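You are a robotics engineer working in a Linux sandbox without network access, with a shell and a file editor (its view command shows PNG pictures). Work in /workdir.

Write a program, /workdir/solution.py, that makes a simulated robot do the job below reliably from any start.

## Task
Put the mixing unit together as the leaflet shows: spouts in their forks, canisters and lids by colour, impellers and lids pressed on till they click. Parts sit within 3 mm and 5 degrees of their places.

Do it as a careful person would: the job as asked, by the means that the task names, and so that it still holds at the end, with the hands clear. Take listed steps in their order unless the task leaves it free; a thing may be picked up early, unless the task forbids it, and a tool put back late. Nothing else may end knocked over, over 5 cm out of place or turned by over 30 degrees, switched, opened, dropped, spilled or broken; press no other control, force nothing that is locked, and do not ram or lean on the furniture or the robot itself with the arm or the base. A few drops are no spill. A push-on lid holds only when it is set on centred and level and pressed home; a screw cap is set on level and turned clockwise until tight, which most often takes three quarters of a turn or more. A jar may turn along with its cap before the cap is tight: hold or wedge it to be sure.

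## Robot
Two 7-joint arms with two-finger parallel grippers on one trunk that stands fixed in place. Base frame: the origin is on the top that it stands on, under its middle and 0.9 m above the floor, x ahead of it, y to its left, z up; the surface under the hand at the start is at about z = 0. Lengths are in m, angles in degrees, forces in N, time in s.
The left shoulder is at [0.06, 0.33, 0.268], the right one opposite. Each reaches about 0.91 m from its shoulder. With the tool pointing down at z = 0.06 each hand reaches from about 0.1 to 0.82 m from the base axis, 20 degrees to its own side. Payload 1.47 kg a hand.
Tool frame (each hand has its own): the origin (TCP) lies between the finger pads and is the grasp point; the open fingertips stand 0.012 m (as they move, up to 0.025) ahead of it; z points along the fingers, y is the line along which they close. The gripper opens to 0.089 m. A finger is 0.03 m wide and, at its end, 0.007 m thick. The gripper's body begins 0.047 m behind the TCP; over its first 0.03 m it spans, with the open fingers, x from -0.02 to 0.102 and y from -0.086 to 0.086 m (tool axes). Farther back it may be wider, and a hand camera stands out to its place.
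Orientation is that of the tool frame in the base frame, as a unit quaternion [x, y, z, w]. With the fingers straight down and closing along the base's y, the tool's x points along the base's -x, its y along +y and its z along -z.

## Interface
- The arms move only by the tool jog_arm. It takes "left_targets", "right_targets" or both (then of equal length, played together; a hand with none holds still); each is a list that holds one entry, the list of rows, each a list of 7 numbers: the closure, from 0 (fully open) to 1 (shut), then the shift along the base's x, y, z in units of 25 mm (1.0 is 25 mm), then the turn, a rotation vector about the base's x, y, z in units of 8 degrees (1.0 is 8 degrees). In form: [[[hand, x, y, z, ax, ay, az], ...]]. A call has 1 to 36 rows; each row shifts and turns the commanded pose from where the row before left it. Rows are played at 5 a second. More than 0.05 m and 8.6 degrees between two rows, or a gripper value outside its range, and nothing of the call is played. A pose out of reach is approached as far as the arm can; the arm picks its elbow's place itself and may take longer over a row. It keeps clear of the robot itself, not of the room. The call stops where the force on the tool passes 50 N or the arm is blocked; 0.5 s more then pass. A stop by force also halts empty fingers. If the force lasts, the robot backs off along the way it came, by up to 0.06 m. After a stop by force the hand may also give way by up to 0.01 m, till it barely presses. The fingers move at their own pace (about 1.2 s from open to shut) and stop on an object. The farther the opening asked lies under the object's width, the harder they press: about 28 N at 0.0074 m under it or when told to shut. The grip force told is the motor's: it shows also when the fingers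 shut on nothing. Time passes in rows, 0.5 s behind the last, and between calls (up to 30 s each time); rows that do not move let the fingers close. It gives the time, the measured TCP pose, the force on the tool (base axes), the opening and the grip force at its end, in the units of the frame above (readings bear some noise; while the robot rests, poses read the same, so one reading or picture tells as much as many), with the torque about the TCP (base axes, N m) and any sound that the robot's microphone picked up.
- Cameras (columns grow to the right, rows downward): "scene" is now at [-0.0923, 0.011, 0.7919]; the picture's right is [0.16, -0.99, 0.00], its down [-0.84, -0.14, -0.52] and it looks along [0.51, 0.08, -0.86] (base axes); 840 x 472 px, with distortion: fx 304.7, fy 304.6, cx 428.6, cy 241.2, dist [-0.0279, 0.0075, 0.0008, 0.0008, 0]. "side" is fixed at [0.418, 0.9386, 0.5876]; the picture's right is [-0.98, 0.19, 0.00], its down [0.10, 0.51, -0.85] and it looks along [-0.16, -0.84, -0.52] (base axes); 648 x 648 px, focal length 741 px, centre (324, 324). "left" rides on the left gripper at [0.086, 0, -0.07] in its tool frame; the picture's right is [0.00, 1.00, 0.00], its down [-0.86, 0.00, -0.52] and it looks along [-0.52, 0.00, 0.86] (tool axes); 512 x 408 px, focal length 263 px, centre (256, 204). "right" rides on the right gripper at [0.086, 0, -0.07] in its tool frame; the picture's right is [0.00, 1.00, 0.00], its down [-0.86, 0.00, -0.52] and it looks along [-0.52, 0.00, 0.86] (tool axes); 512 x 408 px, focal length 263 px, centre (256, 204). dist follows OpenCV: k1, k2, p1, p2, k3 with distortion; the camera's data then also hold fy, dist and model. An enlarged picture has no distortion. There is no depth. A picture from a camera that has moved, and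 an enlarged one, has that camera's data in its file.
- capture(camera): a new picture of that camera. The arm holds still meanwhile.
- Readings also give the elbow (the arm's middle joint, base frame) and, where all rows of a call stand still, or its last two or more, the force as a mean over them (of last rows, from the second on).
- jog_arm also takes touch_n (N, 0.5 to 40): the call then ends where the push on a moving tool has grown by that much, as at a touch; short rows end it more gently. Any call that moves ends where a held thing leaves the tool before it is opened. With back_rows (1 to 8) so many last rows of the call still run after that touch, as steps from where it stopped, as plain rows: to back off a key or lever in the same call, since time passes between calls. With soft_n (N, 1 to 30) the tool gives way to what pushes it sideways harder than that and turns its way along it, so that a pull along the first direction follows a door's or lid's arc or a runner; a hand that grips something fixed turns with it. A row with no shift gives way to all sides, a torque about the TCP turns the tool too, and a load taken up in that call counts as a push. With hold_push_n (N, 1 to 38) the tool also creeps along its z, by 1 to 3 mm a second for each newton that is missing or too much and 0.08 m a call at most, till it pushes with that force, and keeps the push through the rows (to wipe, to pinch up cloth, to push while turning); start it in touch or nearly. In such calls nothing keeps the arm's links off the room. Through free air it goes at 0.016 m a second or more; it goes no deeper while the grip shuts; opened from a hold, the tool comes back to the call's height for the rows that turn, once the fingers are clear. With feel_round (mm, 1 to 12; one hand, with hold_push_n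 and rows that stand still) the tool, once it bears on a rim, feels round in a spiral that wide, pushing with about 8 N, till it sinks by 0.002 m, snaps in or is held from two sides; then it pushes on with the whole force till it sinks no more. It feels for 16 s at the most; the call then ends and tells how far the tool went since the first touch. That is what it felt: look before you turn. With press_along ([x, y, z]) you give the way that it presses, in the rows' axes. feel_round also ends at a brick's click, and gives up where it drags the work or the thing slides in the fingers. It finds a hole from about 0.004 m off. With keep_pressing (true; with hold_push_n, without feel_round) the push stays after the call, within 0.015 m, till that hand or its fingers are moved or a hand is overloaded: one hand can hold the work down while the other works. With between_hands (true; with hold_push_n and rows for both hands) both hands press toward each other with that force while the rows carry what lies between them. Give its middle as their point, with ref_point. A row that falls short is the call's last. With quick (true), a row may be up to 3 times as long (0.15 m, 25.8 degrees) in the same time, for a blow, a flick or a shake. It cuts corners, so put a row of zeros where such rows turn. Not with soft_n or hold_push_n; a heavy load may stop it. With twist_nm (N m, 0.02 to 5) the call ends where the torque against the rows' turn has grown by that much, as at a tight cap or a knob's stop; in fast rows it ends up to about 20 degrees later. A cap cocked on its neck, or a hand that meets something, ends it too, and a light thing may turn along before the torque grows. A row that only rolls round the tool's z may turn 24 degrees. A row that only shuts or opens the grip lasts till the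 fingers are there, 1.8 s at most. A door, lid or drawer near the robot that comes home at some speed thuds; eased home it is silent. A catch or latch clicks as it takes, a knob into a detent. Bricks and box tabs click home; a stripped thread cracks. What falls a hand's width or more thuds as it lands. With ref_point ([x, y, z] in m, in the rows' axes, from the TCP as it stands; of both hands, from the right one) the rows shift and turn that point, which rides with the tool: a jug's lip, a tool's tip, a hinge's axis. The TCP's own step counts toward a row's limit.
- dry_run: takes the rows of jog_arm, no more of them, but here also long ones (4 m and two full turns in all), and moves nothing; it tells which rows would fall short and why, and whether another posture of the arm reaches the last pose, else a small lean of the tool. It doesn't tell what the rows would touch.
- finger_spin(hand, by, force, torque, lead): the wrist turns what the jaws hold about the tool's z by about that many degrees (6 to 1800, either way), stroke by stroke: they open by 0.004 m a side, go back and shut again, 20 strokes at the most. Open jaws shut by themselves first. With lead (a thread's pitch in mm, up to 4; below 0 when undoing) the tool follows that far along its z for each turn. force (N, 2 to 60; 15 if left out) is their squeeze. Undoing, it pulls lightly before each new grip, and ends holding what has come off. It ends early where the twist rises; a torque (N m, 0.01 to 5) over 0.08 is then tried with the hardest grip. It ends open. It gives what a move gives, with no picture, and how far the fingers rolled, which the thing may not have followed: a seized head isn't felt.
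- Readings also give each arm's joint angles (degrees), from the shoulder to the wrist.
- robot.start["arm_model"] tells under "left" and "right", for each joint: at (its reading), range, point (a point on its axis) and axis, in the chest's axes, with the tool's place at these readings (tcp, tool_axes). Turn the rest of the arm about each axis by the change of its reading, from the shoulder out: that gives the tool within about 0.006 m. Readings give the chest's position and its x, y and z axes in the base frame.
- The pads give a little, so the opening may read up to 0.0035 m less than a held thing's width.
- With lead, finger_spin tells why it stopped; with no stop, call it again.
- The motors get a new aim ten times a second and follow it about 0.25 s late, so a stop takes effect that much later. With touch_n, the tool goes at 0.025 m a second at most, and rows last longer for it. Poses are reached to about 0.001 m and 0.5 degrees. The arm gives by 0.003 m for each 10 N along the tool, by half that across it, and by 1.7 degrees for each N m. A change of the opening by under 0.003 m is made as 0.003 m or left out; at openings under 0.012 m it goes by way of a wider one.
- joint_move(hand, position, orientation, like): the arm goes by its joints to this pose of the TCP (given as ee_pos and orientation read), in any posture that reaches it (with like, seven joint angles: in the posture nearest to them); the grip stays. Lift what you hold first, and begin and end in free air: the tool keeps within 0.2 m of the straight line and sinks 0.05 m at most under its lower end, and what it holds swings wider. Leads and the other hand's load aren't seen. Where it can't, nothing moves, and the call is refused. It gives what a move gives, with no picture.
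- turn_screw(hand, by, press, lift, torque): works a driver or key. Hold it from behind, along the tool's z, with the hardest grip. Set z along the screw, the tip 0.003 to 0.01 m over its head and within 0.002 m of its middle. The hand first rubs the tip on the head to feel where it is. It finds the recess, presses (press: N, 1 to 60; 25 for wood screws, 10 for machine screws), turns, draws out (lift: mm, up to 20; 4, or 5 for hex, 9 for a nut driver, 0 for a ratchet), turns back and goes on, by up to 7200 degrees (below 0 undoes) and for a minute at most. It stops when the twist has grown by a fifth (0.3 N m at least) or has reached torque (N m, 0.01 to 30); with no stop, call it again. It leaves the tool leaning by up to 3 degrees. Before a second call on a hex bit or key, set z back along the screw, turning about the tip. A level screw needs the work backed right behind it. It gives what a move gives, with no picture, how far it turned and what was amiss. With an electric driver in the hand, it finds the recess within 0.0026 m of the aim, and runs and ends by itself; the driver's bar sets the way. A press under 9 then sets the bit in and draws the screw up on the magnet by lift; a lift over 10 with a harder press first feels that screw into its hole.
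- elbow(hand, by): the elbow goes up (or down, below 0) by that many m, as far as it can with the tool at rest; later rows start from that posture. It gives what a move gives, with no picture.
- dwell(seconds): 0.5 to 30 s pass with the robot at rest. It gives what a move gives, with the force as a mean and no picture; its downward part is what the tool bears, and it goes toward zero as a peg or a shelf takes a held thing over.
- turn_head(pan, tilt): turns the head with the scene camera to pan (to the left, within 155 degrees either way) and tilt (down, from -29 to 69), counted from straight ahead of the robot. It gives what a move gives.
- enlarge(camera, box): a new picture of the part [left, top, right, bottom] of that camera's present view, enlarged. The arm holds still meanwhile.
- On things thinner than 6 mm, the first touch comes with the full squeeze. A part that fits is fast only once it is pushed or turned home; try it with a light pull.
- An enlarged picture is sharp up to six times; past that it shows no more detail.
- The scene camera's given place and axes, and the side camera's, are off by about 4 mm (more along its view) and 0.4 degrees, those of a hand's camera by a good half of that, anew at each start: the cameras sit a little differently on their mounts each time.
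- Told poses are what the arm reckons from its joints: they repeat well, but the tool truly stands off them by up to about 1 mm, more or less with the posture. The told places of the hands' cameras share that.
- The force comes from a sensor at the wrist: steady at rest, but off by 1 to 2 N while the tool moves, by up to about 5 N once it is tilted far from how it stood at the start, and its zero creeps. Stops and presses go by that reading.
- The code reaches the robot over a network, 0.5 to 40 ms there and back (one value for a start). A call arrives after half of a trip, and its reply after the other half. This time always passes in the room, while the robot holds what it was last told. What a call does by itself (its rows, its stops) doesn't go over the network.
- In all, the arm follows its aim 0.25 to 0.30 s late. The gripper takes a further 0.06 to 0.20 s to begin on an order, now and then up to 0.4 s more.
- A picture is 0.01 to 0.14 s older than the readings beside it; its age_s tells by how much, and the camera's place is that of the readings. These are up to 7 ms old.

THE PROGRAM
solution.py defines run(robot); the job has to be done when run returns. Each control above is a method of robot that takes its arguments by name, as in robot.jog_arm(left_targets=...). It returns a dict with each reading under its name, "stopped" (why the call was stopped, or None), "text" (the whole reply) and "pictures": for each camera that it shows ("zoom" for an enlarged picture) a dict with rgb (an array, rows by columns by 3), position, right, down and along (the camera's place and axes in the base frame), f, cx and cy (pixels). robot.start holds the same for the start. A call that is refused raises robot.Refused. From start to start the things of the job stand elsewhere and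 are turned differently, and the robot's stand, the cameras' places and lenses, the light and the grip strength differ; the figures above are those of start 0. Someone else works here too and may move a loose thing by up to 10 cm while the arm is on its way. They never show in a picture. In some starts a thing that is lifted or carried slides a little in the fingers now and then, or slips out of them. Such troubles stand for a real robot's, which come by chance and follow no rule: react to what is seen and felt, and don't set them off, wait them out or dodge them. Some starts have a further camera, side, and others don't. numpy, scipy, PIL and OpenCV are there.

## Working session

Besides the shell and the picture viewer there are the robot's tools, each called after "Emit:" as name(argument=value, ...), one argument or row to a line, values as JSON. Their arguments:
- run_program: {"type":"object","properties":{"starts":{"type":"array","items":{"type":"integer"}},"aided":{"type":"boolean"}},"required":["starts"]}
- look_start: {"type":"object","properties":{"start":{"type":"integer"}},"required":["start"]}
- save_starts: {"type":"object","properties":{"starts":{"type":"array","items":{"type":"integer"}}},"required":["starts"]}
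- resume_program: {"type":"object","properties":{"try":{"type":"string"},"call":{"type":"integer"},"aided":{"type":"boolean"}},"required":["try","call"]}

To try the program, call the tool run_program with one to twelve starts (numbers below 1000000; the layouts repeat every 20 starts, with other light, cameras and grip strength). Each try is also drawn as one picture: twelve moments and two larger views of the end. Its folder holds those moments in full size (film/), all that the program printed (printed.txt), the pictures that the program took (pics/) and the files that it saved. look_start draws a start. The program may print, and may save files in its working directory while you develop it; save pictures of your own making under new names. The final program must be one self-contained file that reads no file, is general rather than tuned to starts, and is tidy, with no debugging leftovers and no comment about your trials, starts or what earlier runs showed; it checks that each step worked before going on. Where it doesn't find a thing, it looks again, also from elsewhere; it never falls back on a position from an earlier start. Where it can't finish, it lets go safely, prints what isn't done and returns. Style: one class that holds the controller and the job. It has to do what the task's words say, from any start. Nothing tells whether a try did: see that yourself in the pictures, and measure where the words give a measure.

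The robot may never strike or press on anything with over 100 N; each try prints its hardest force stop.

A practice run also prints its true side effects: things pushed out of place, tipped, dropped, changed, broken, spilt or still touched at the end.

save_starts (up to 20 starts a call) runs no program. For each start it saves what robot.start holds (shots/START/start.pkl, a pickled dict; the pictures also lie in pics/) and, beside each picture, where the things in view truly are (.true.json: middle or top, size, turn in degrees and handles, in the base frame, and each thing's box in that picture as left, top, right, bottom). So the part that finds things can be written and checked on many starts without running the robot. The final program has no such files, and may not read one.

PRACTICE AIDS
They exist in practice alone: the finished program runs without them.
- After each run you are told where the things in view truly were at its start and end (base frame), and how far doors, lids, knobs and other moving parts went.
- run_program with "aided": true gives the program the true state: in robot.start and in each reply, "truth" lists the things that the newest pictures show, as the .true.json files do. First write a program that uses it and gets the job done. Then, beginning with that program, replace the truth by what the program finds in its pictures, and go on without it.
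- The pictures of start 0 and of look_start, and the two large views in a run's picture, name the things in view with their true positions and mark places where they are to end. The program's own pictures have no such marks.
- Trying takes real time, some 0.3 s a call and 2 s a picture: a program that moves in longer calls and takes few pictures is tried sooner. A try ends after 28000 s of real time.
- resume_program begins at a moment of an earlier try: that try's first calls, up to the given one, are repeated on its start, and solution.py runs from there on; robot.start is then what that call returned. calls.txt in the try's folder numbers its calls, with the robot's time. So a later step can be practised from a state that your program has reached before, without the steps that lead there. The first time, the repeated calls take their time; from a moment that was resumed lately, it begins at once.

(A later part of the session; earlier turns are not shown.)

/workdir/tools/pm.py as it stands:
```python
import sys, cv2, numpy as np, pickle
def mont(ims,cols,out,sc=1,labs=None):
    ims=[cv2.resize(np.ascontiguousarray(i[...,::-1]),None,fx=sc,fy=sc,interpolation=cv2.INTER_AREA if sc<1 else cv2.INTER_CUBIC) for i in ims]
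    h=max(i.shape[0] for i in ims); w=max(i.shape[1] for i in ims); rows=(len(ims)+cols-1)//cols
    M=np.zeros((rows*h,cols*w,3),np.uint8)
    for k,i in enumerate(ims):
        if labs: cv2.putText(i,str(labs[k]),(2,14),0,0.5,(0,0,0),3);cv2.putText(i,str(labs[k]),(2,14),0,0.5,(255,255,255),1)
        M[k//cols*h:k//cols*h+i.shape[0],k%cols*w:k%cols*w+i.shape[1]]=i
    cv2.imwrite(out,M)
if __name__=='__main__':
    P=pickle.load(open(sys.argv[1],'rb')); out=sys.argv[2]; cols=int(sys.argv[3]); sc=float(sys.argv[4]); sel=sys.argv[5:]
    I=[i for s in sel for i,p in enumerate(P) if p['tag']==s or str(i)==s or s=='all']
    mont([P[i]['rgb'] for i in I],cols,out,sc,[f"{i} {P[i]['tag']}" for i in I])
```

```bash
cd /workdir; ls runs; cat runs/004*/printed.txt | cut -c1-260 | head -90
```

```text
002_start0
003_start5
004_start5
go right [ 0.3  -0.37  0.2 ] err [ 0.3 -0.3  0. ] 0.36 None [31.5, -57.3, -34.5, 157.8, -29.2, 75.9, -71.3] 3.0
go right [ 0.3  -0.37  0.05] err [-0.2  0.5 -0.2] 0.48 None [34.0, -33.3, -55.7, 170.9, -46.2, 39.5, -68.0] 4.8
zero
   5.6 [0.2998, -0.3695, 0.0501] [0.706, 0.708, -0.003, 0.001] [0.0, -0.3, 0.0] 0.0889 0.1 None [('left_mean force', [-0.1, -0.08, -0.06]), ('right_mean force', [-0.02, -0.02, 0.02])]
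   7.1 [0.2999, -0.3695, 0.0501] [0.706, 0.708, -0.003, 0.001] [0.0, -0.2, 0.1] 0.0889 0.0 None [('left_mean force', [-0.11, -0.06, -0.03]), ('right_mean force', [-0.02, -0.03, 0.03])]
steps x .2mm 1
   7.9 [0.2999, -0.3695, 0.0501] [0.706, 0.708, -0.003, 0.001] [0.1, 0.1, 0.0] 0.0889 0.0 None []
   8.7 [0.2999, -0.3695, 0.0501] [0.706, 0.708, -0.003, 0.001] [0.1, 0.2, 0.2] 0.0889 0.1 None []
   9.4 [0.2999, -0.3695, 0.0501] [0.706, 0.708, -0.003, 0.001] [0.0, -0.1, 0.1] 0.0889 0.0 None []
   10.2 [0.3011, -0.3691, 0.0501] [0.706, 0.708, -0.003, 0.001] [-0.3, 0.0, 0.1] 0.0889 0.1 None []
   11.0 [0.3011, -0.3692, 0.0501] [0.706, 0.708, -0.003, 0.001] [-0.2, 0.0, 0.0] 0.0889 0.1 None []
   11.8 [0.3011, -0.3692, 0.0501] [0.706, 0.708, -0.003, 0.001] [0.1, 0.1, 0.0] 0.0889 0.1 None []
steps x .2mm -1
   12.5 [0.3011, -0.3692, 0.0501] [0.706, 0.708, -0.003, 0.001] [0.1, 0.0, 0.0] 0.0889 0.0 None []
   13.3 [0.3011, -0.3692, 0.0501] [0.706, 0.708, -0.003, 0.001] [0.2, 0.1, -0.1] 0.0889 0.1 None []
   14.1 [0.3011, -0.3692, 0.0501] [0.706, 0.708, -0.003, 0.001] [-0.1, 0.2, 0.0] 0.0889 0.1 None []
   14.9 [0.3, -0.3695, 0.0502] [0.706, 0.708, -0.003, 0.001] [0.0, 0.1, 0.3] 0.0889 0.1 None []
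   15.6 [0.3, -0.3695, 0.0501] [0.706, 0.708, -0.003, 0.001] [0.1, -0.2, 0.2] 0.0889 0.0 None []
   16.4 [0.3, -0.3695, 0.0501] [0.706, 0.708, -0.003, 0.001] [0.1, -0.2, 0.2] 0.0889 0.0 None []
steps y .5mm 1
   17.2 [0.3, -0.3695, 0.0501] [0.706, 0.708, -0.003, 0.001] [0.0, 0.0, 0.2] 0.0889 0.2 None []
   17.9 [0.3, -0.3684, 0.0499] [0.706, 0.708, -0.003, 0.001] [0.2, -0.1, 0.0] 0.0889 0.1 None []
   18.7 [0.3, -0.3684, 0.0499] [0.706, 0.708, -0.003, 0.001] [0.1, 0.0, -0.1] 0.0889 0.0 None []
   19.5 [0.2998, -0.3676, 0.05] [0.706, 0.708, -0.003, 0.001] [0.3, -0.2, 0.3] 0.0889 0.1 None []
steps y .5mm -1
   20.3 [0.2998, -0.3677, 0.05] [0.706, 0.708, -0.003, 0.001] [0.3, -0.2, 0.1] 0.0889 0.1 None []
   21.0 [0.3, -0.3684, 0.0499] [0.707, 0.708, -0.003, 0.001] [0.1, 0.1, 0.1] 0.0889 0.1 None []
   21.8 [0.3, -0.3683, 0.0499] [0.706, 0.708, -0.003, 0.001] [0.1, 0.1, 0.1] 0.0889 0.0 None []
   22.6 [0.3001, -0.3694, 0.0498] [0.707, 0.708, -0.003, 0.001] [-0.1, 0.4, 0.2] 0.0889 0.1 None []
10mm
   23.4 [0.3102, -0.3702, 0.0495] [0.706, 0.708, -0.004, 0.0] [0.1, 0.2, 0.0] 0.0889 0.2 None []
   24.1 [0.3004, -0.37, 0.0501] [0.707, 0.708, -0.003, 0.001] [0.0, -0.1, 0.0] 0.0889 0.1 None []
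   24.9 [0.3105, -0.3694, 0.0499] [0.706, 0.708, -0.004, 0.0] [0.4, -0.1, -0.1] 0.0889 0.1 None []
   25.7 [0.3003, -0.3698, 0.0502] [0.707, 0.708, -0.002, 0.0] [0.0, 0.0, -0.2] 0.0889 0.0 None []
touch 0
   26.4 [0.3002, -0.3698, 0.0501] [0.706, 0.708, -0.003, 0.001] [0.2, 0.2, -0.3] 0.0889 0.1 None [('left_mean force', [-0.07, -0.08, -0.02]), ('right_mean force', [0.19, 0.21, -0.18])]
   32.5 [0.3005, -0.3693, 0.0125] [0.706, 0.708, -0.002, 0.001] [-0.4, 0.1, 0.7] 0.0889 0.5 stopped in row 27 (right hand): the force on the tool changed by as much as was asked; the commanded pose now lies on the row's line, as far along as the tool got [('st
   33.2 [0.2997, -0.3696, 0.0128] [0.706, 0.708, -0.003, 0.001] [0.4, 0.2, 0.2] 0.0889 0.1 None [('left_mean force', [-0.02, -0.08, -0.08]), ('right_mean force', [0.11, 0.06, 0.49])]
   34.0 [0.3002, -0.3692, 0.0328] [0.706, 0.708, -0.002, 0.001] [0.2, -0.1, -0.3] 0.0889 0.0 None []
touch 0.15
   35.2 [0.3003, -0.3692, 0.0327] [0.706, 0.708, -0.003, 0.001] [0.2, 0.1, -0.1] 0.076 0.0 None [('left_mean force', [0.03, -0.06, -0.04]), ('right_mean force', [0.26, -0.05, -0.18])]
   38.1 [0.3001, -0.3695, 0.0173] [0.706, 0.708, -0.002, 0.001] [0.1, 0.2, 0.7] 0.076 0.3 stopped in row 12 (right hand): the force on the tool changed by as much as was asked; the commanded pose now lies on the row's line, as far along as the tool got [('stop
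   38.9 [0.3002, -0.3694, 0.0173] [0.706, 0.708, -0.002, 0.001] [-0.3, 0.0, 1.1] 0.076 0.2 None [('left_mean force', [-0.02, -0.01, -0.02]), ('right_mean force', [-0.21, -0.11, 1.12])]
   39.6 [0.2994, -0.3689, 0.0371] [0.706, 0.708, -0.002, 0.001] [0.1, 0.0, -0.2] 0.076 0.0 None []
touch 0.3
   40.8 [0.2995, -0.3689, 0.0371] [0.706, 0.708, -0.002, 0.001] [0.2, 0.0, -0.2] 0.0619 0.0 None [('left_mean force', [-0.03, 0.01, -0.02]), ('right_mean force', [0.21, -0.04, -0.28])]
   44.0 [0.3003, -0.3694, 0.0212] [0.706, 0.708, -0.002, 0.001] [0.3, 0.0, 0.1] 0.0619 0.5 stopped in row 13 (right hand): the force on the tool changed by as much as was asked; the commanded pose now lies on the row's line, as far along as the tool got [('sto
   44.8 [0.3003, -0.3694, 0.0212] [0.706, 0.708, -0.002, 0.001] [0.1, 0.1, 0.7] 0.0619 0.3 None [('left_mean force', [-0.08, 0.01, -0.02]), ('right_mean force', [0.09, 0.13, 0.66])]
   45.5 [0.3003, -0.3693, 0.0408] [0.706, 0.708, -0.002, 0.002] [0.3, 0.1, -0.1] 0.0619 0.1 None []
touch 0.45
   46.7 [0.2994, -0.3694, 0.0408] [0.706, 0.708, -0.002, 0.002] [0.3, 0.2, -0.3] 0.0486 0.0 None [('left_mean force', [-0.09, 0.01, -0.03]), ('right_mean force', [0.23, 0.14, -0.29])]
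   49.9 [0.2996, -0.3696, 0.0234] [0.706, 0.708, -0.001, 0.001] [0.2, 0.5, 0.9] 0.0486 0.0 stopped in row 14 (right hand): the force on the tool changed by as much as was asked; the commanded pose now lies on the row's line, as far along as the tool got [('sto
   50.7 [0.2996, -0.3696, 0.0234] [0.706, 0.708, -0.002, 0.002] [0.1, 0.4, 0.6] 0.0486 0.0 None [('left_mean force', [-0.15, 0.0, -0.04]), ('right_mean force', [0.12, 0.3, 0.33])]
   51.5 [0.2992, -0.3697, 0.0435] [0.707, 0.708, -0.001, 0.001] [0.0, -0.1, 0.2] 0.0486 0.0 None []
touch 0.65
   52.7 [0.2992, -0.3697, 0.0435] [0.707, 0.708, -0.001, 0.001] [0.2, 0.1, -0.2] 0.0308 0.1 None [('left_mean force', [-0.15, 0.0, -0.04]), ('right_mean force', [0.08, 0.1, -0.12])]
   56.0 [0.2999, -0.3696, 0.0252] [0.706, 0.708, -0.001, 0.001] [-0.1, 0.2, 0.6] 0.0308 0.1 stopped in row 14 (right hand): the force on the tool changed by as much as was asked; the commanded pose now lies on the row's line, as far along as the tool got [('st
   56.8 [0.2998, -0.3697, 0.0252] [0.707, 0.708, -0.001, 0.001] [0.3, 0.1, 0.2] 0.0308 0.0 None [('left_mean force', [-0.15, -0.01, -0.02]), ('right_mean force', [0.25, 0.36, 0.34])]
   57.6 [0.2995, -0.3694, 0.0453] [0.706, 0.708, -0.001, 0.002] [0.1, 0.0, -0.2] 0.0308 0.0 None []
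touch 0.85
   58.7 [0.2995, -0.3694, 0.0453] [0.706, 0.708, -0.001, 0.002] [-0.1, 0.2, -0.5] 0.0129 0.1 None [('left_mean force', [-0.15, -0.01, 0.0]), ('right_mean force', [0.07, 0.01, -0.45])]
   62.3 [0.3002, -0.3698, 0.0252] [0.706, 0.708, -0.001, 0.002] [0.4, 0.2, 0.3] 0.0129 0.1 stopped in row 15 (right hand): the force on the tool changed by as much as was asked; the commanded pose now lies on the row's line, as far along as the tool got [('sto
   63.1 [0.3002, -0.3698, 0.0252] [0.706, 0.708, -0.001, 0.002] [0.1, 0.2, 0.3] 0.0129 0.1 None [('left_mean force', [-0.14, -0.04, 0.02]), ('right_mean force', [0.2, 0.23, 0.32])]
   63.8 [0.3003, -0.3698, 0.0453] [0.706, 0.708, -0.002, 0.002] [0.4, -0.2, -0.3] 0.0129 0.1 None []
go right [ 0.3  -0.37  0.3 ] err [-0.8  0.1  0.3] 0.38 None [33.8, -55.9, -26.8, 142.0, -21.6, 90.9, -72.2] 66.2
go left [0.35 0.25 0.35] err [-0.5 -0.7  0. ] 0.26 None [55.1, -40.2, -26.2, 127.2, -16.6, 89.7, -145.4] 67.8
go right [ 0.3 -0.1  0.3] err [ 1.2  1.  -0.1] 0.2 None [48.1, -28.5, -3.4, 131.9, -1.8, 76.6, -44.2] 70.3
[-21.6, -48.1, 6.5, 144.3, 61.3, 101.7, 75.3] 75.4
   76.2 [0.3011, -0.0994, 0.2998] [0.708, 0.706, 0.001, 0.0] [0.0, -0.2, -0.4] 0.0889 0.0 None [('left_mean force', [0.3, -1.24, -1.82]), ('right_mean force', [0.24, -0.15, -0.2])]
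   77.4 [0.3011, -0.0994, 0.2997] [0.708, 0.706, 0.001, 0.0] [0.2, -0.1, -0.3] 0.0707 0.0 None [('left_mean force', [0.31, -1.26, -1.8]), ('right_mean force', [0.24, -0.17, -0.19])]
   78.6 [0.3011, -0.0994, 0.2997] [0.708, 0.706, 0.001, 0.0] [0.1, -0.3, -0.3] 0.0559 0.0 None [('left_mean force', [0.32, -1.21, -1.78]), ('right_mean force', [0.23, -0.16, -0.17])]
   79.8 [0.3012, -0.0994, 0.2996] [0.708, 0.706, 0.002, 0.001] [0.2, -0.2, -0.1] 0.0308 0.0 None [('left_mean force', [0.32, -1.25, -1.78]), ('right_mean force', [0.2, -0.16, -0.16])]
   81.0 [0.3012, -0.0994, 0.2996] [0.708, 0.706, 0.002, 0.001] [0.1, -0.1, -0.1] 0.0129 0.1 None [('left_mean force', [0.31, -1.25, -1.8]), ('right_mean force', [0.18, -0.19, -0.16])]
go right [ 0.3 -0.1  0.3] err [-0.6 -0.6  0.4] 0.57 None [67.0, -30.9, -18.1, 132.1, -9.7, 77.5, -126.9] 84.1
go right [ 0.3 -0.1  0.3] err [ 0.5 -0.4 -1. ] 0.15 None [90.9, -37.2, -35.6, 131.1, -20.9, 81.2, -175.3] 86.3
go right [ 0.3 -0.1  0.3] err [-0.5  0.1  0.2] 0.38 None [79.3, -33.2, -27.4, 131.4, -14.8, 79.2, -121.0] 88.5
go left [0.3   0.046 0.317] err [ 0.3 -0.5 -0.4] 0.15 None [-15.4, -50.4, 27.8, 154.6, 81.2, 84.4, 74.3] 90.1
go right [ 0.265 -0.247  0.12 ] err [-0.3  0.4 -0.3] 0.5 None [58.0, -56.5, -41.1, 170.6, -37.2, 63.9, -129.4] 92.2
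go right [ 0.265 -0.247  0.036] err [ 0.  -1.   0.3] 0.23 None [59.4, -33.8, -54.3, 175.6, -49.5, 36.5, -126.4] 94.0
   95.4 [0.2659, -0.2479, 0.0365] [0.002, 1.0, 0.001, 0.001] [0.4, 0.3, 0.0] 0.0141 28.1 None [('left_mean force', [0.23, -1.24, -1.85]), ('right_mean force', [0.22, 0.23, 0.04])]
go right [ 0.265 -0.247  0.12 ] err [-0.6  0.3  0.3] 0.23 None [57.8, -56.8, -40.6, 170.8, -37.3, 64.0, -128.7] 96.6
go right [ 0.3 -0.1  0.3] err [0.2 0.  0.6] 0.41 None [80.6, -33.6, -28.3, 131.5, -15.7, 79.2, -120.9] 98.7
go left [0.3   0.003 0.272] err [ 0.3 -0.3 -0.2] 0.24 None [-11.7, -30.4, 33.9, 164.3, 111.0, 85.9, 44.1] 100.2
go left [0.3   0.046 0.317] err [-0.4  1.1  0.8] 0.15 None [-15.4, -50.8, 27.4, 154.7, 80.9, 84.6, 74.3] 101.5
go right [ 0.265 -0.247  0.12 ] err [-0.7  0.5 -0.1] 0.28 None [57.7, -56.7, -40.5, 170.8, -37.3, 63.8, -128.7] 103.7
go right [ 0.265 -0.247  0.041] err [ 0.6 -0.4  0.5] 0.54 None [60.4, -36.0, -54.5, 175.1, -49.3, 39.4, -126.5] 104.9
   106.8 [0.2658, -0.2472, 0.0366] [-0.003, 1.0, -0.002, -0.003] [0.0, 0.1, 0.7] 0.0141 27.7 stopped in row 7 (right hand): the force on the tool changed by as much as was asked; the commanded pose now lies on the row's line, as far along as the tool got [('st
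   108.2 [0.2659, -0.2472, 0.0366] [-0.003, 1.0, -0.002, -0.003] [0.0, 0.4, 0.3] 0.0399 0.1 None [('left_mean force', [0.36, -1.56, -2.01]), ('right_mean force', [0.17, 0.15, 0.25])]
go right [ 0.265 -0.247  0.12 ] err [-0.4 -0.2  0. ] 0.36 None [57.4, -57.0, -40.5, 171.1, -37.5, 63.7, -128.9] 109.4
go right [ 0.224 -0.08   0.12 ] err [-0.3  0.6 -0.3] 0.23 None [87.0, -27.6, -32.0, 159.0, -19.4, 46.7, -108.4] 111.3
```

```bash
cd /workdir; python3 tools/pm.py runs/004_start5/pics.pkl tmp/a.png 4 0.9 grip arm side;python3 tools/pm.py runs/004_start5/pics.pkl tmp/b.png 5 0.75 imp1 cham1 fun1 cov1 lid1 imp cham fun cov lid fing chs; grep -A1 -B1 ' 2[78]\.[0-9] None' runs/004*/printed.txt | cut -c1-130 | grep -v '^go'
```

```text
   95.4 [0.2659, -0.2479, 0.0365] [0.002, 1.0, 0.001, 0.001] [0.4, 0.3, 0.0] 0.0141 28.1 None [('left_mean force', [0.23, -1.24, -
--
   133.9 [0.2927, -0.0749, 0.0451] [0.381, 0.925, 0.0, 0.001] [0.0, 0.1, 0.6] 0.054 27.8 None [('left_mean force', [0.33, -1.45, -
--
   152.7 [0.3787, -0.0754, 0.0306] [0.384, 0.923, 0.0, 0.001] [0.2, 0.3, 0.4] 0.054 27.3 None [('left_mean force', [0.37, -1.22, -
--
   172.4 [0.3596, -0.2496, 0.03] [0.0, 1.0, -0.004, 0.001] [0.0, 0.2, 0.2] 0.054 27.8 None [('left_mean force', [0.36, -1.39, -1.9
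```

View /workdir/tmp/a.png

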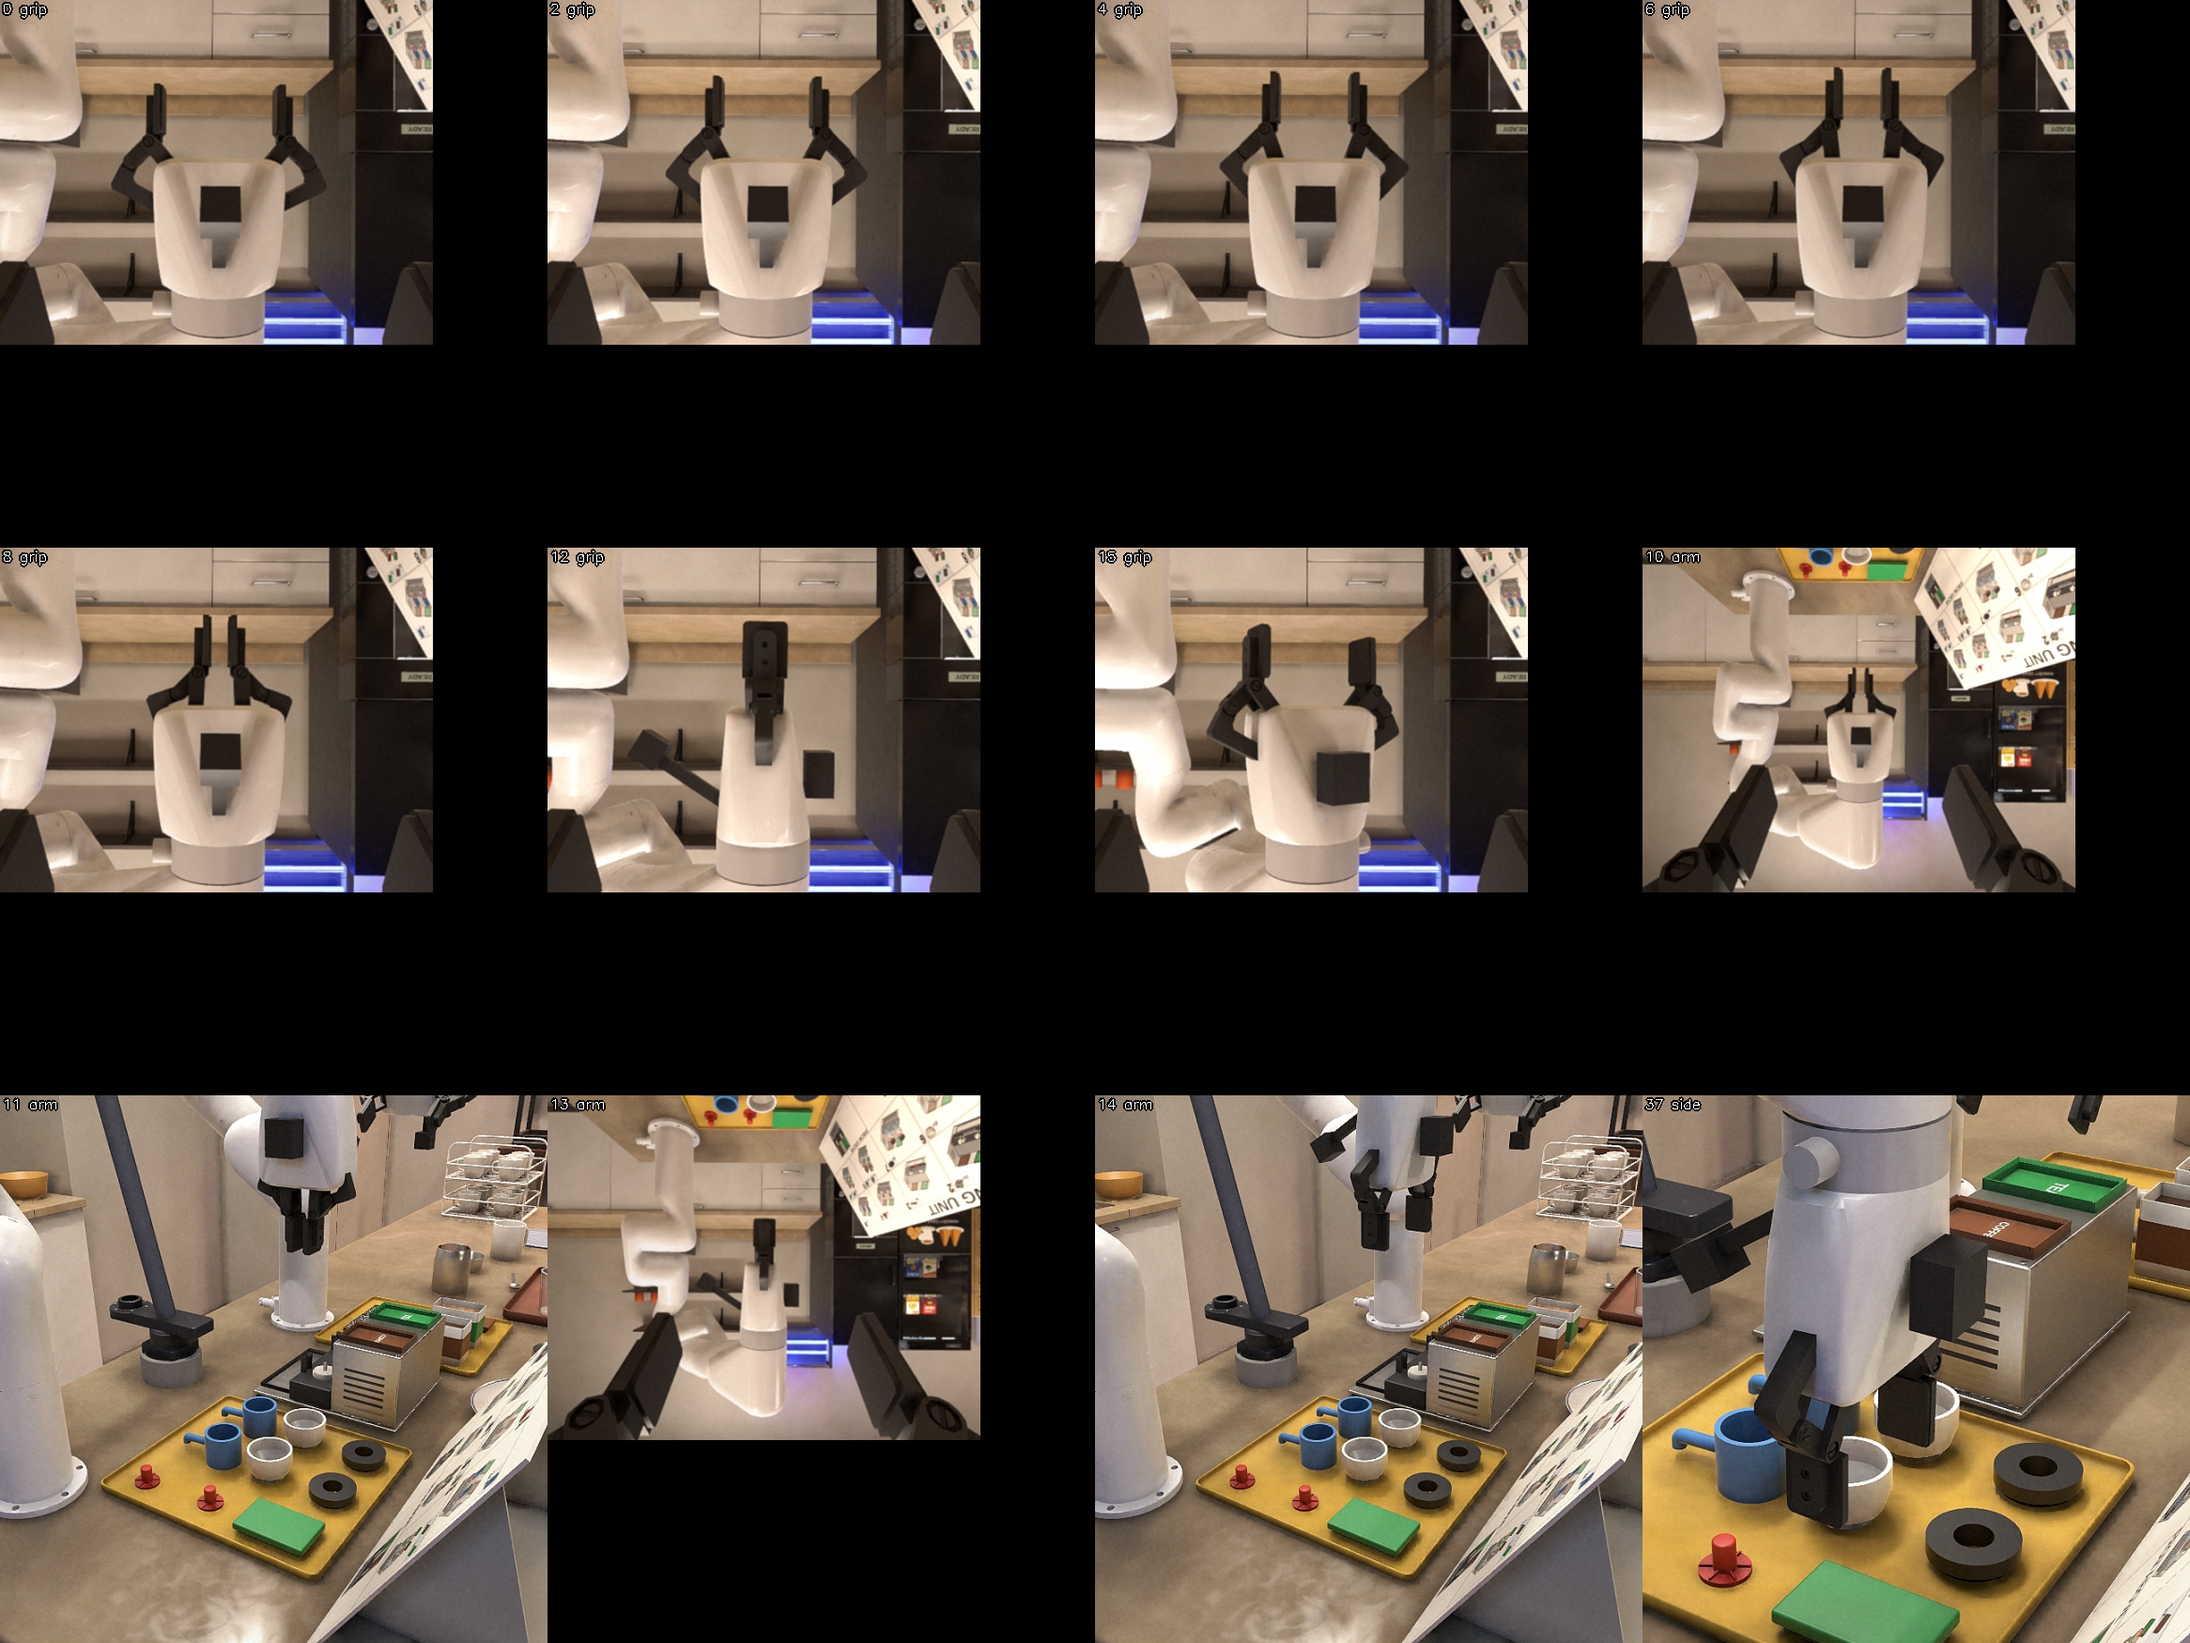

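View /workdir/tmp/b.png

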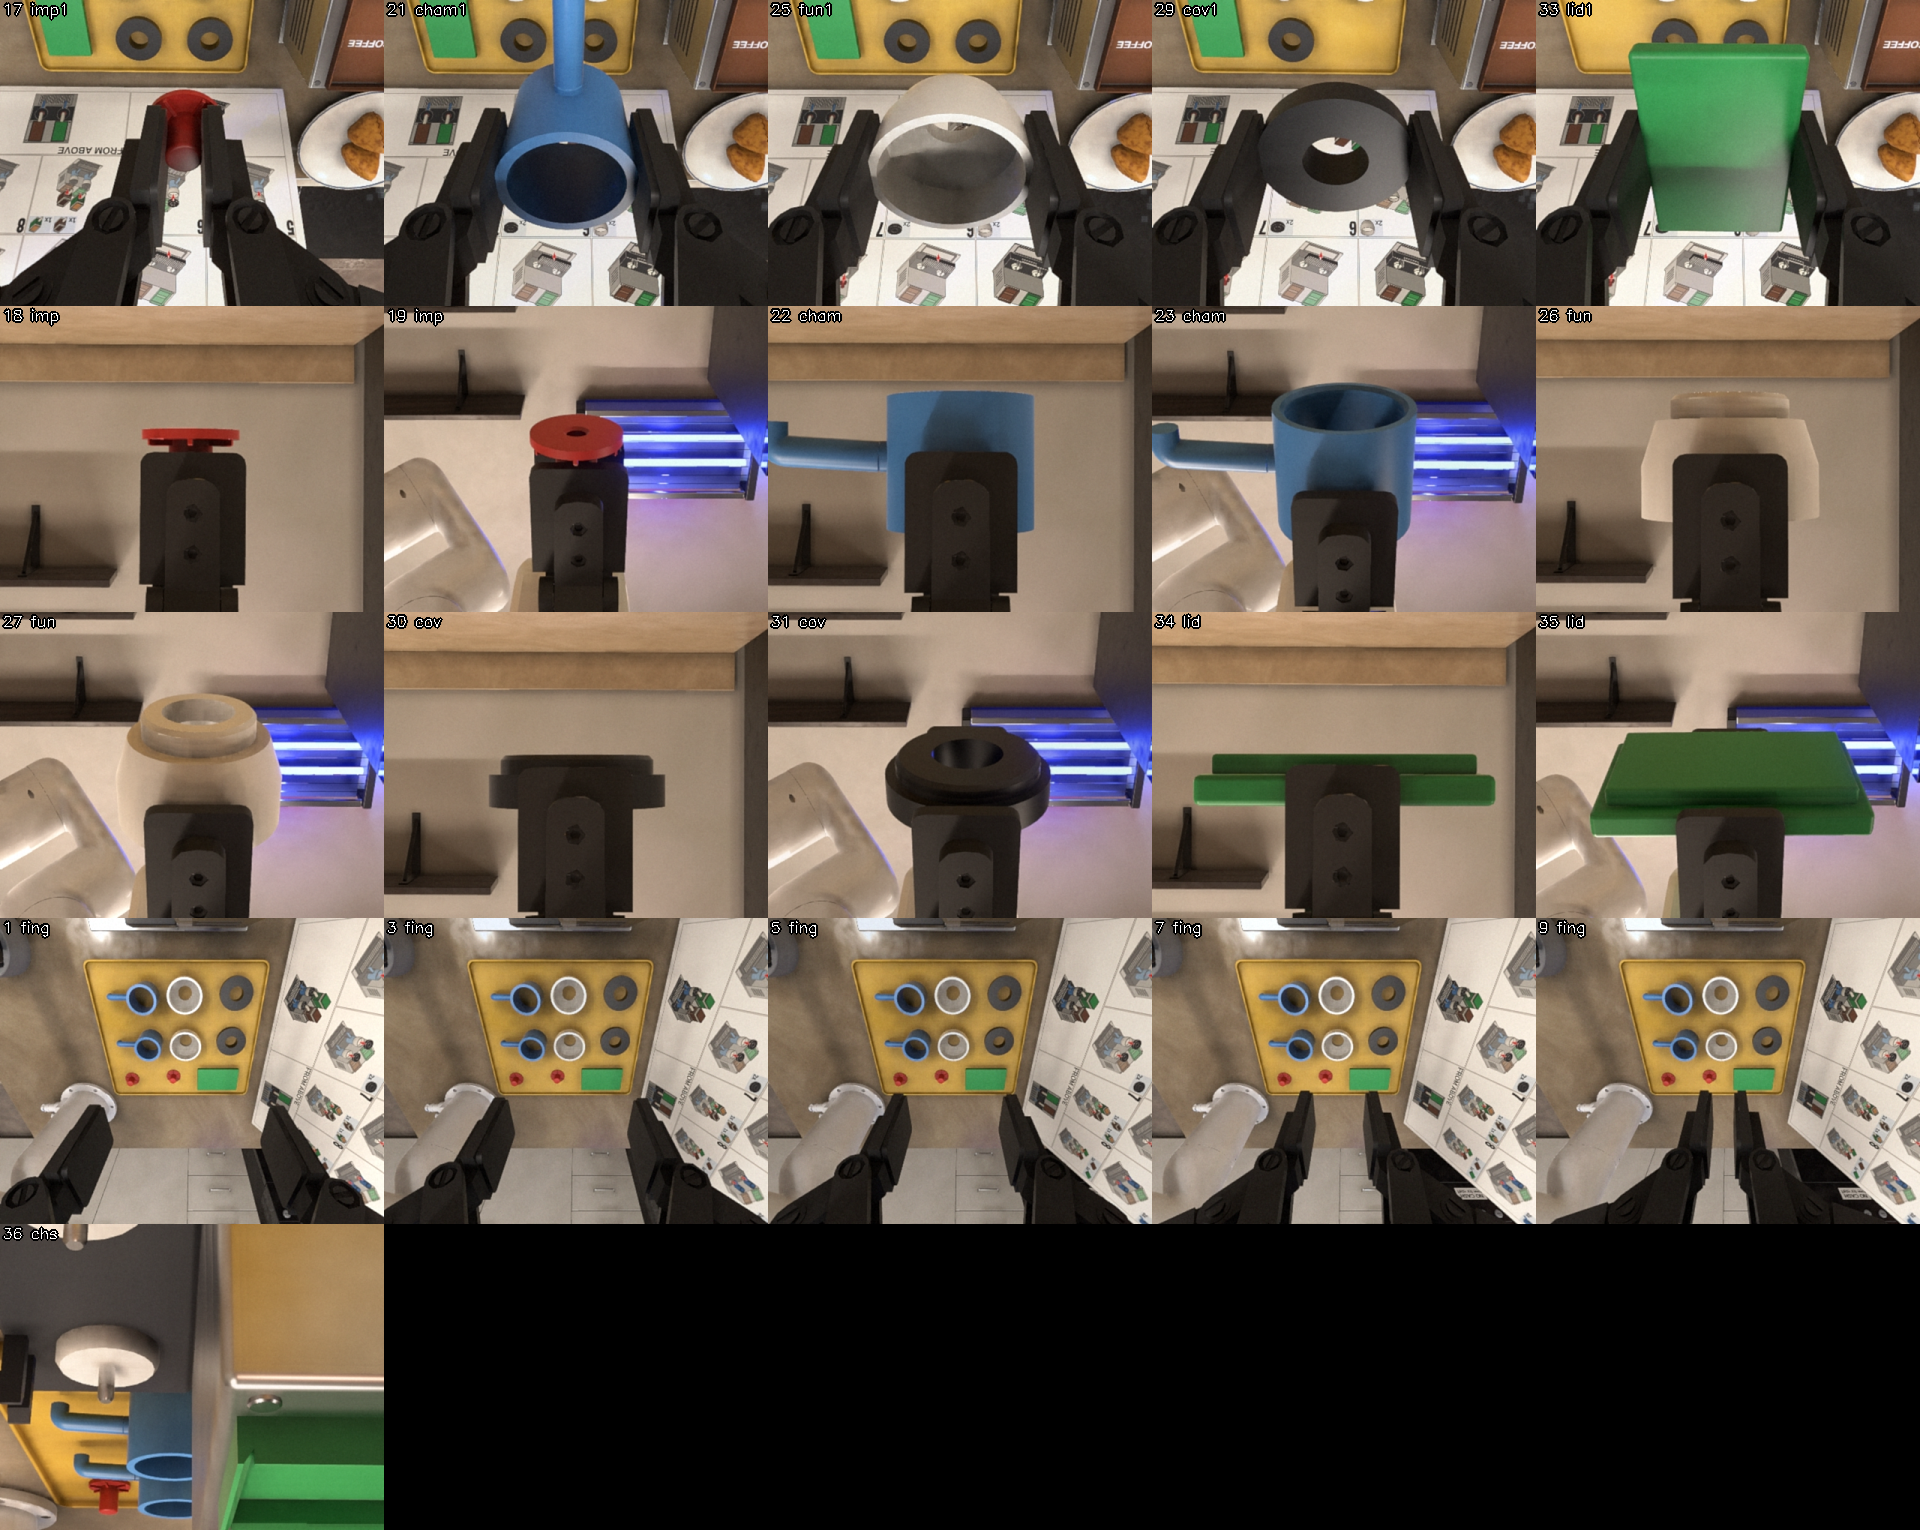

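```bash
cd /workdir; cat > tools/tri.py <<'E'
import pickle,numpy as np
P=pickle.load(open('runs/003_start5/pics.pkl','rb'))
order=[0,1,5,9,13,14,15,2,6,10,3,7,11,21,22,4,8,12]
def ray(x,y):
    x/=0.9434;y/=0.9434; k=int(y//408)*4+int(x//512); p=P[order[k]]; u=x%512; v=y%408
    d=p['along']+(u-p['cx'])/p['f']*p['right']+(v-p['cy'])/p['f']*p['down']
    return p['position'],d/np.linalg.norm(d)
def tri(n,*pts):
    A=np.zeros((3,3));b=np.zeros(3);R=[ray(*q) for q in pts]
    for o,d in R: M=np.eye(3)-np.outer(d,d);A+=M;b+=M@o
    X=np.linalg.solve(A,b); print(n,np.round((X-[0.27,0.11,0])*[-1000,-1000,1000],1),[round(1000*np.linalg.norm(np.cross(X-o,d)),1) for o,d in R])
tri('shaft tip',(1694,641),(200,1011),(656,969))
tri('boss',(1694,614),(202,983),(658,943))
tri('deck front corner',(1865,476),(413,987),(799,1062))
tri('deck rear corner',(1845,692),(235,1119),(555,1062))
tri('plate corner',(1370,881),(1855,1001),(330,1468))
tri('panframe outer front',(1308,898),(1817,983),(324,1437))
tri('panframe outer rear',(1303,1046),(1692,1079),(160,1437))
tri('bay front out',(1811,1222),(424,1702),(866,1817))
tri('bay front in',(1582,1220),(282,1567),(890,1642))
tri('bay rear out',(1784,1484),(208,1877),(584,1817))
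tri('bay rear in',(1607,1484),(64,1777),(551,1642))
tri('tower front',(1857,1199),(448,1719),(863,1831))
tri('tower rear',(1822,1472),(222,1884),(578,1831))
tri('fork tip',(1736,556),(310,970),(786,1021))
tri('fork foot',(1728,482),(320,905),(786,955))
for i,p in enumerate(P[:3]): print({k:v for k,v in p.items() if k not in('rgb','st')})
E
python3 tools/tri.py | sed 's/np.float64//g'; python3 - <<'E'
import pickle,sys,cv2,numpy as np
sys.path.insert(0,'/workdir/tools')
from pm import mont
P=pickle.load(open('/workdir/runs/003_start5/pics.pkl','rb'))
Q=pickle.load(open('/workdir/runs/004_start5/pics.pkl','rb'))
mont([P[2]['rgb'][80:320,170:410],P[6]['rgb'][70:310,130:370],P[8]['rgb'][10:250,240:480],P[12]['rgb'][80:320,250:490],P[3]['rgb'][100:340,220:460],Q[36]['rgb'][90:330,0:240],Q[36]['rgb'][168:408,272:512],P[11]['rgb'][140:380,130:370]],4,'/workdir/tmp/a.png',2)
E
```

```text
shaft tip [ 18.2 -50.2  63.6] [(0.7), (0.3), (0.9)]
boss [ 18.1 -50.2  51. ] [(0.8), (0.3), (0.7)]
deck front corner [ 54.8 -91.5  46.2] [(0.7), (0.7), (1.4)]
deck rear corner [-12.4 -92.4  43.7] [(1.0), (0.3), (0.7)]
plate corner [116.7 -95.7  13.9] [(0.9), (0.1), (1.0)]
panframe outer front [114.3 -78.3  20.2] [(0.5), (0.9), (0.6)]
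panframe outer rear [ 62.9 -78.8  19.6] [(1.0), (0.2), (0.7)]
bay front out [-19.4 -77.2 130.7] [(2.3), (1.8), (0.5)]
bay front in [-20.3 -20.8 130.1] [(1.1), (0.7), (1.2)]
bay rear out [-105.7  -77.2  132.8] [(1.3), (0.3), (1.1)]
bay rear in [-108.3  -20.9  130.5] [(1.1), (0.5), (0.8)]
tower front [-17.5 -90.6 122.2] [(1.1), (0.1), (1.2)]
tower rear [-112.   -91.4  121.3] [(1.3), (1.5), (1.1)]
fork tip [ 48.4 -58.4  72.4] [(2.1), (1.6), (1.0)]
fork foot [ 51.3 -58.9  41.8] [(0.7), (0.8), (0.4)]
{'position': array([0.1495, 0.179 , 0.2918]), 'right': array([ 0.501 ,  0.8655, -0.0038]), 'down': array([ 0.7396, -0.4258,  0.5212]), 'along': array([ 0.4496, -0.2639, -0.8534]), 'f': 394.6, 'cx': 256.8, 'cy': 204.0, 'age_s': 0.086, 'cam': 'left', 'tag': 'ch'}
{'position': array([0.1317, 0.1083, 0.2926]), 'right': array([-0.0021,  1.    ,  0.0052]), 'down': array([ 0.8563, -0.0009,  0.5164]), 'along': array([ 0.5164,  0.0055, -0.8563]), 'f': 394.6, 'cx': 256.8, 'cy': 204.0, 'age_s': 0.106, 'cam': 'left', 'tag': 'ch'}
{'position': array([0.1121, 0.1608, 0.2659]), 'right': array([-6.0e-04,  1.0e+00, -5.7e-03]), 'down': array([0.8563, 0.0035, 0.5164]), 'along': array([ 0.5165, -0.0045, -0.8563]), 'f': 1052.3, 'cx': 256.0, 'cy': 204.0, 'age_s': 0.094, 'cam': 'left', 'tag': 'shaft'}
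```

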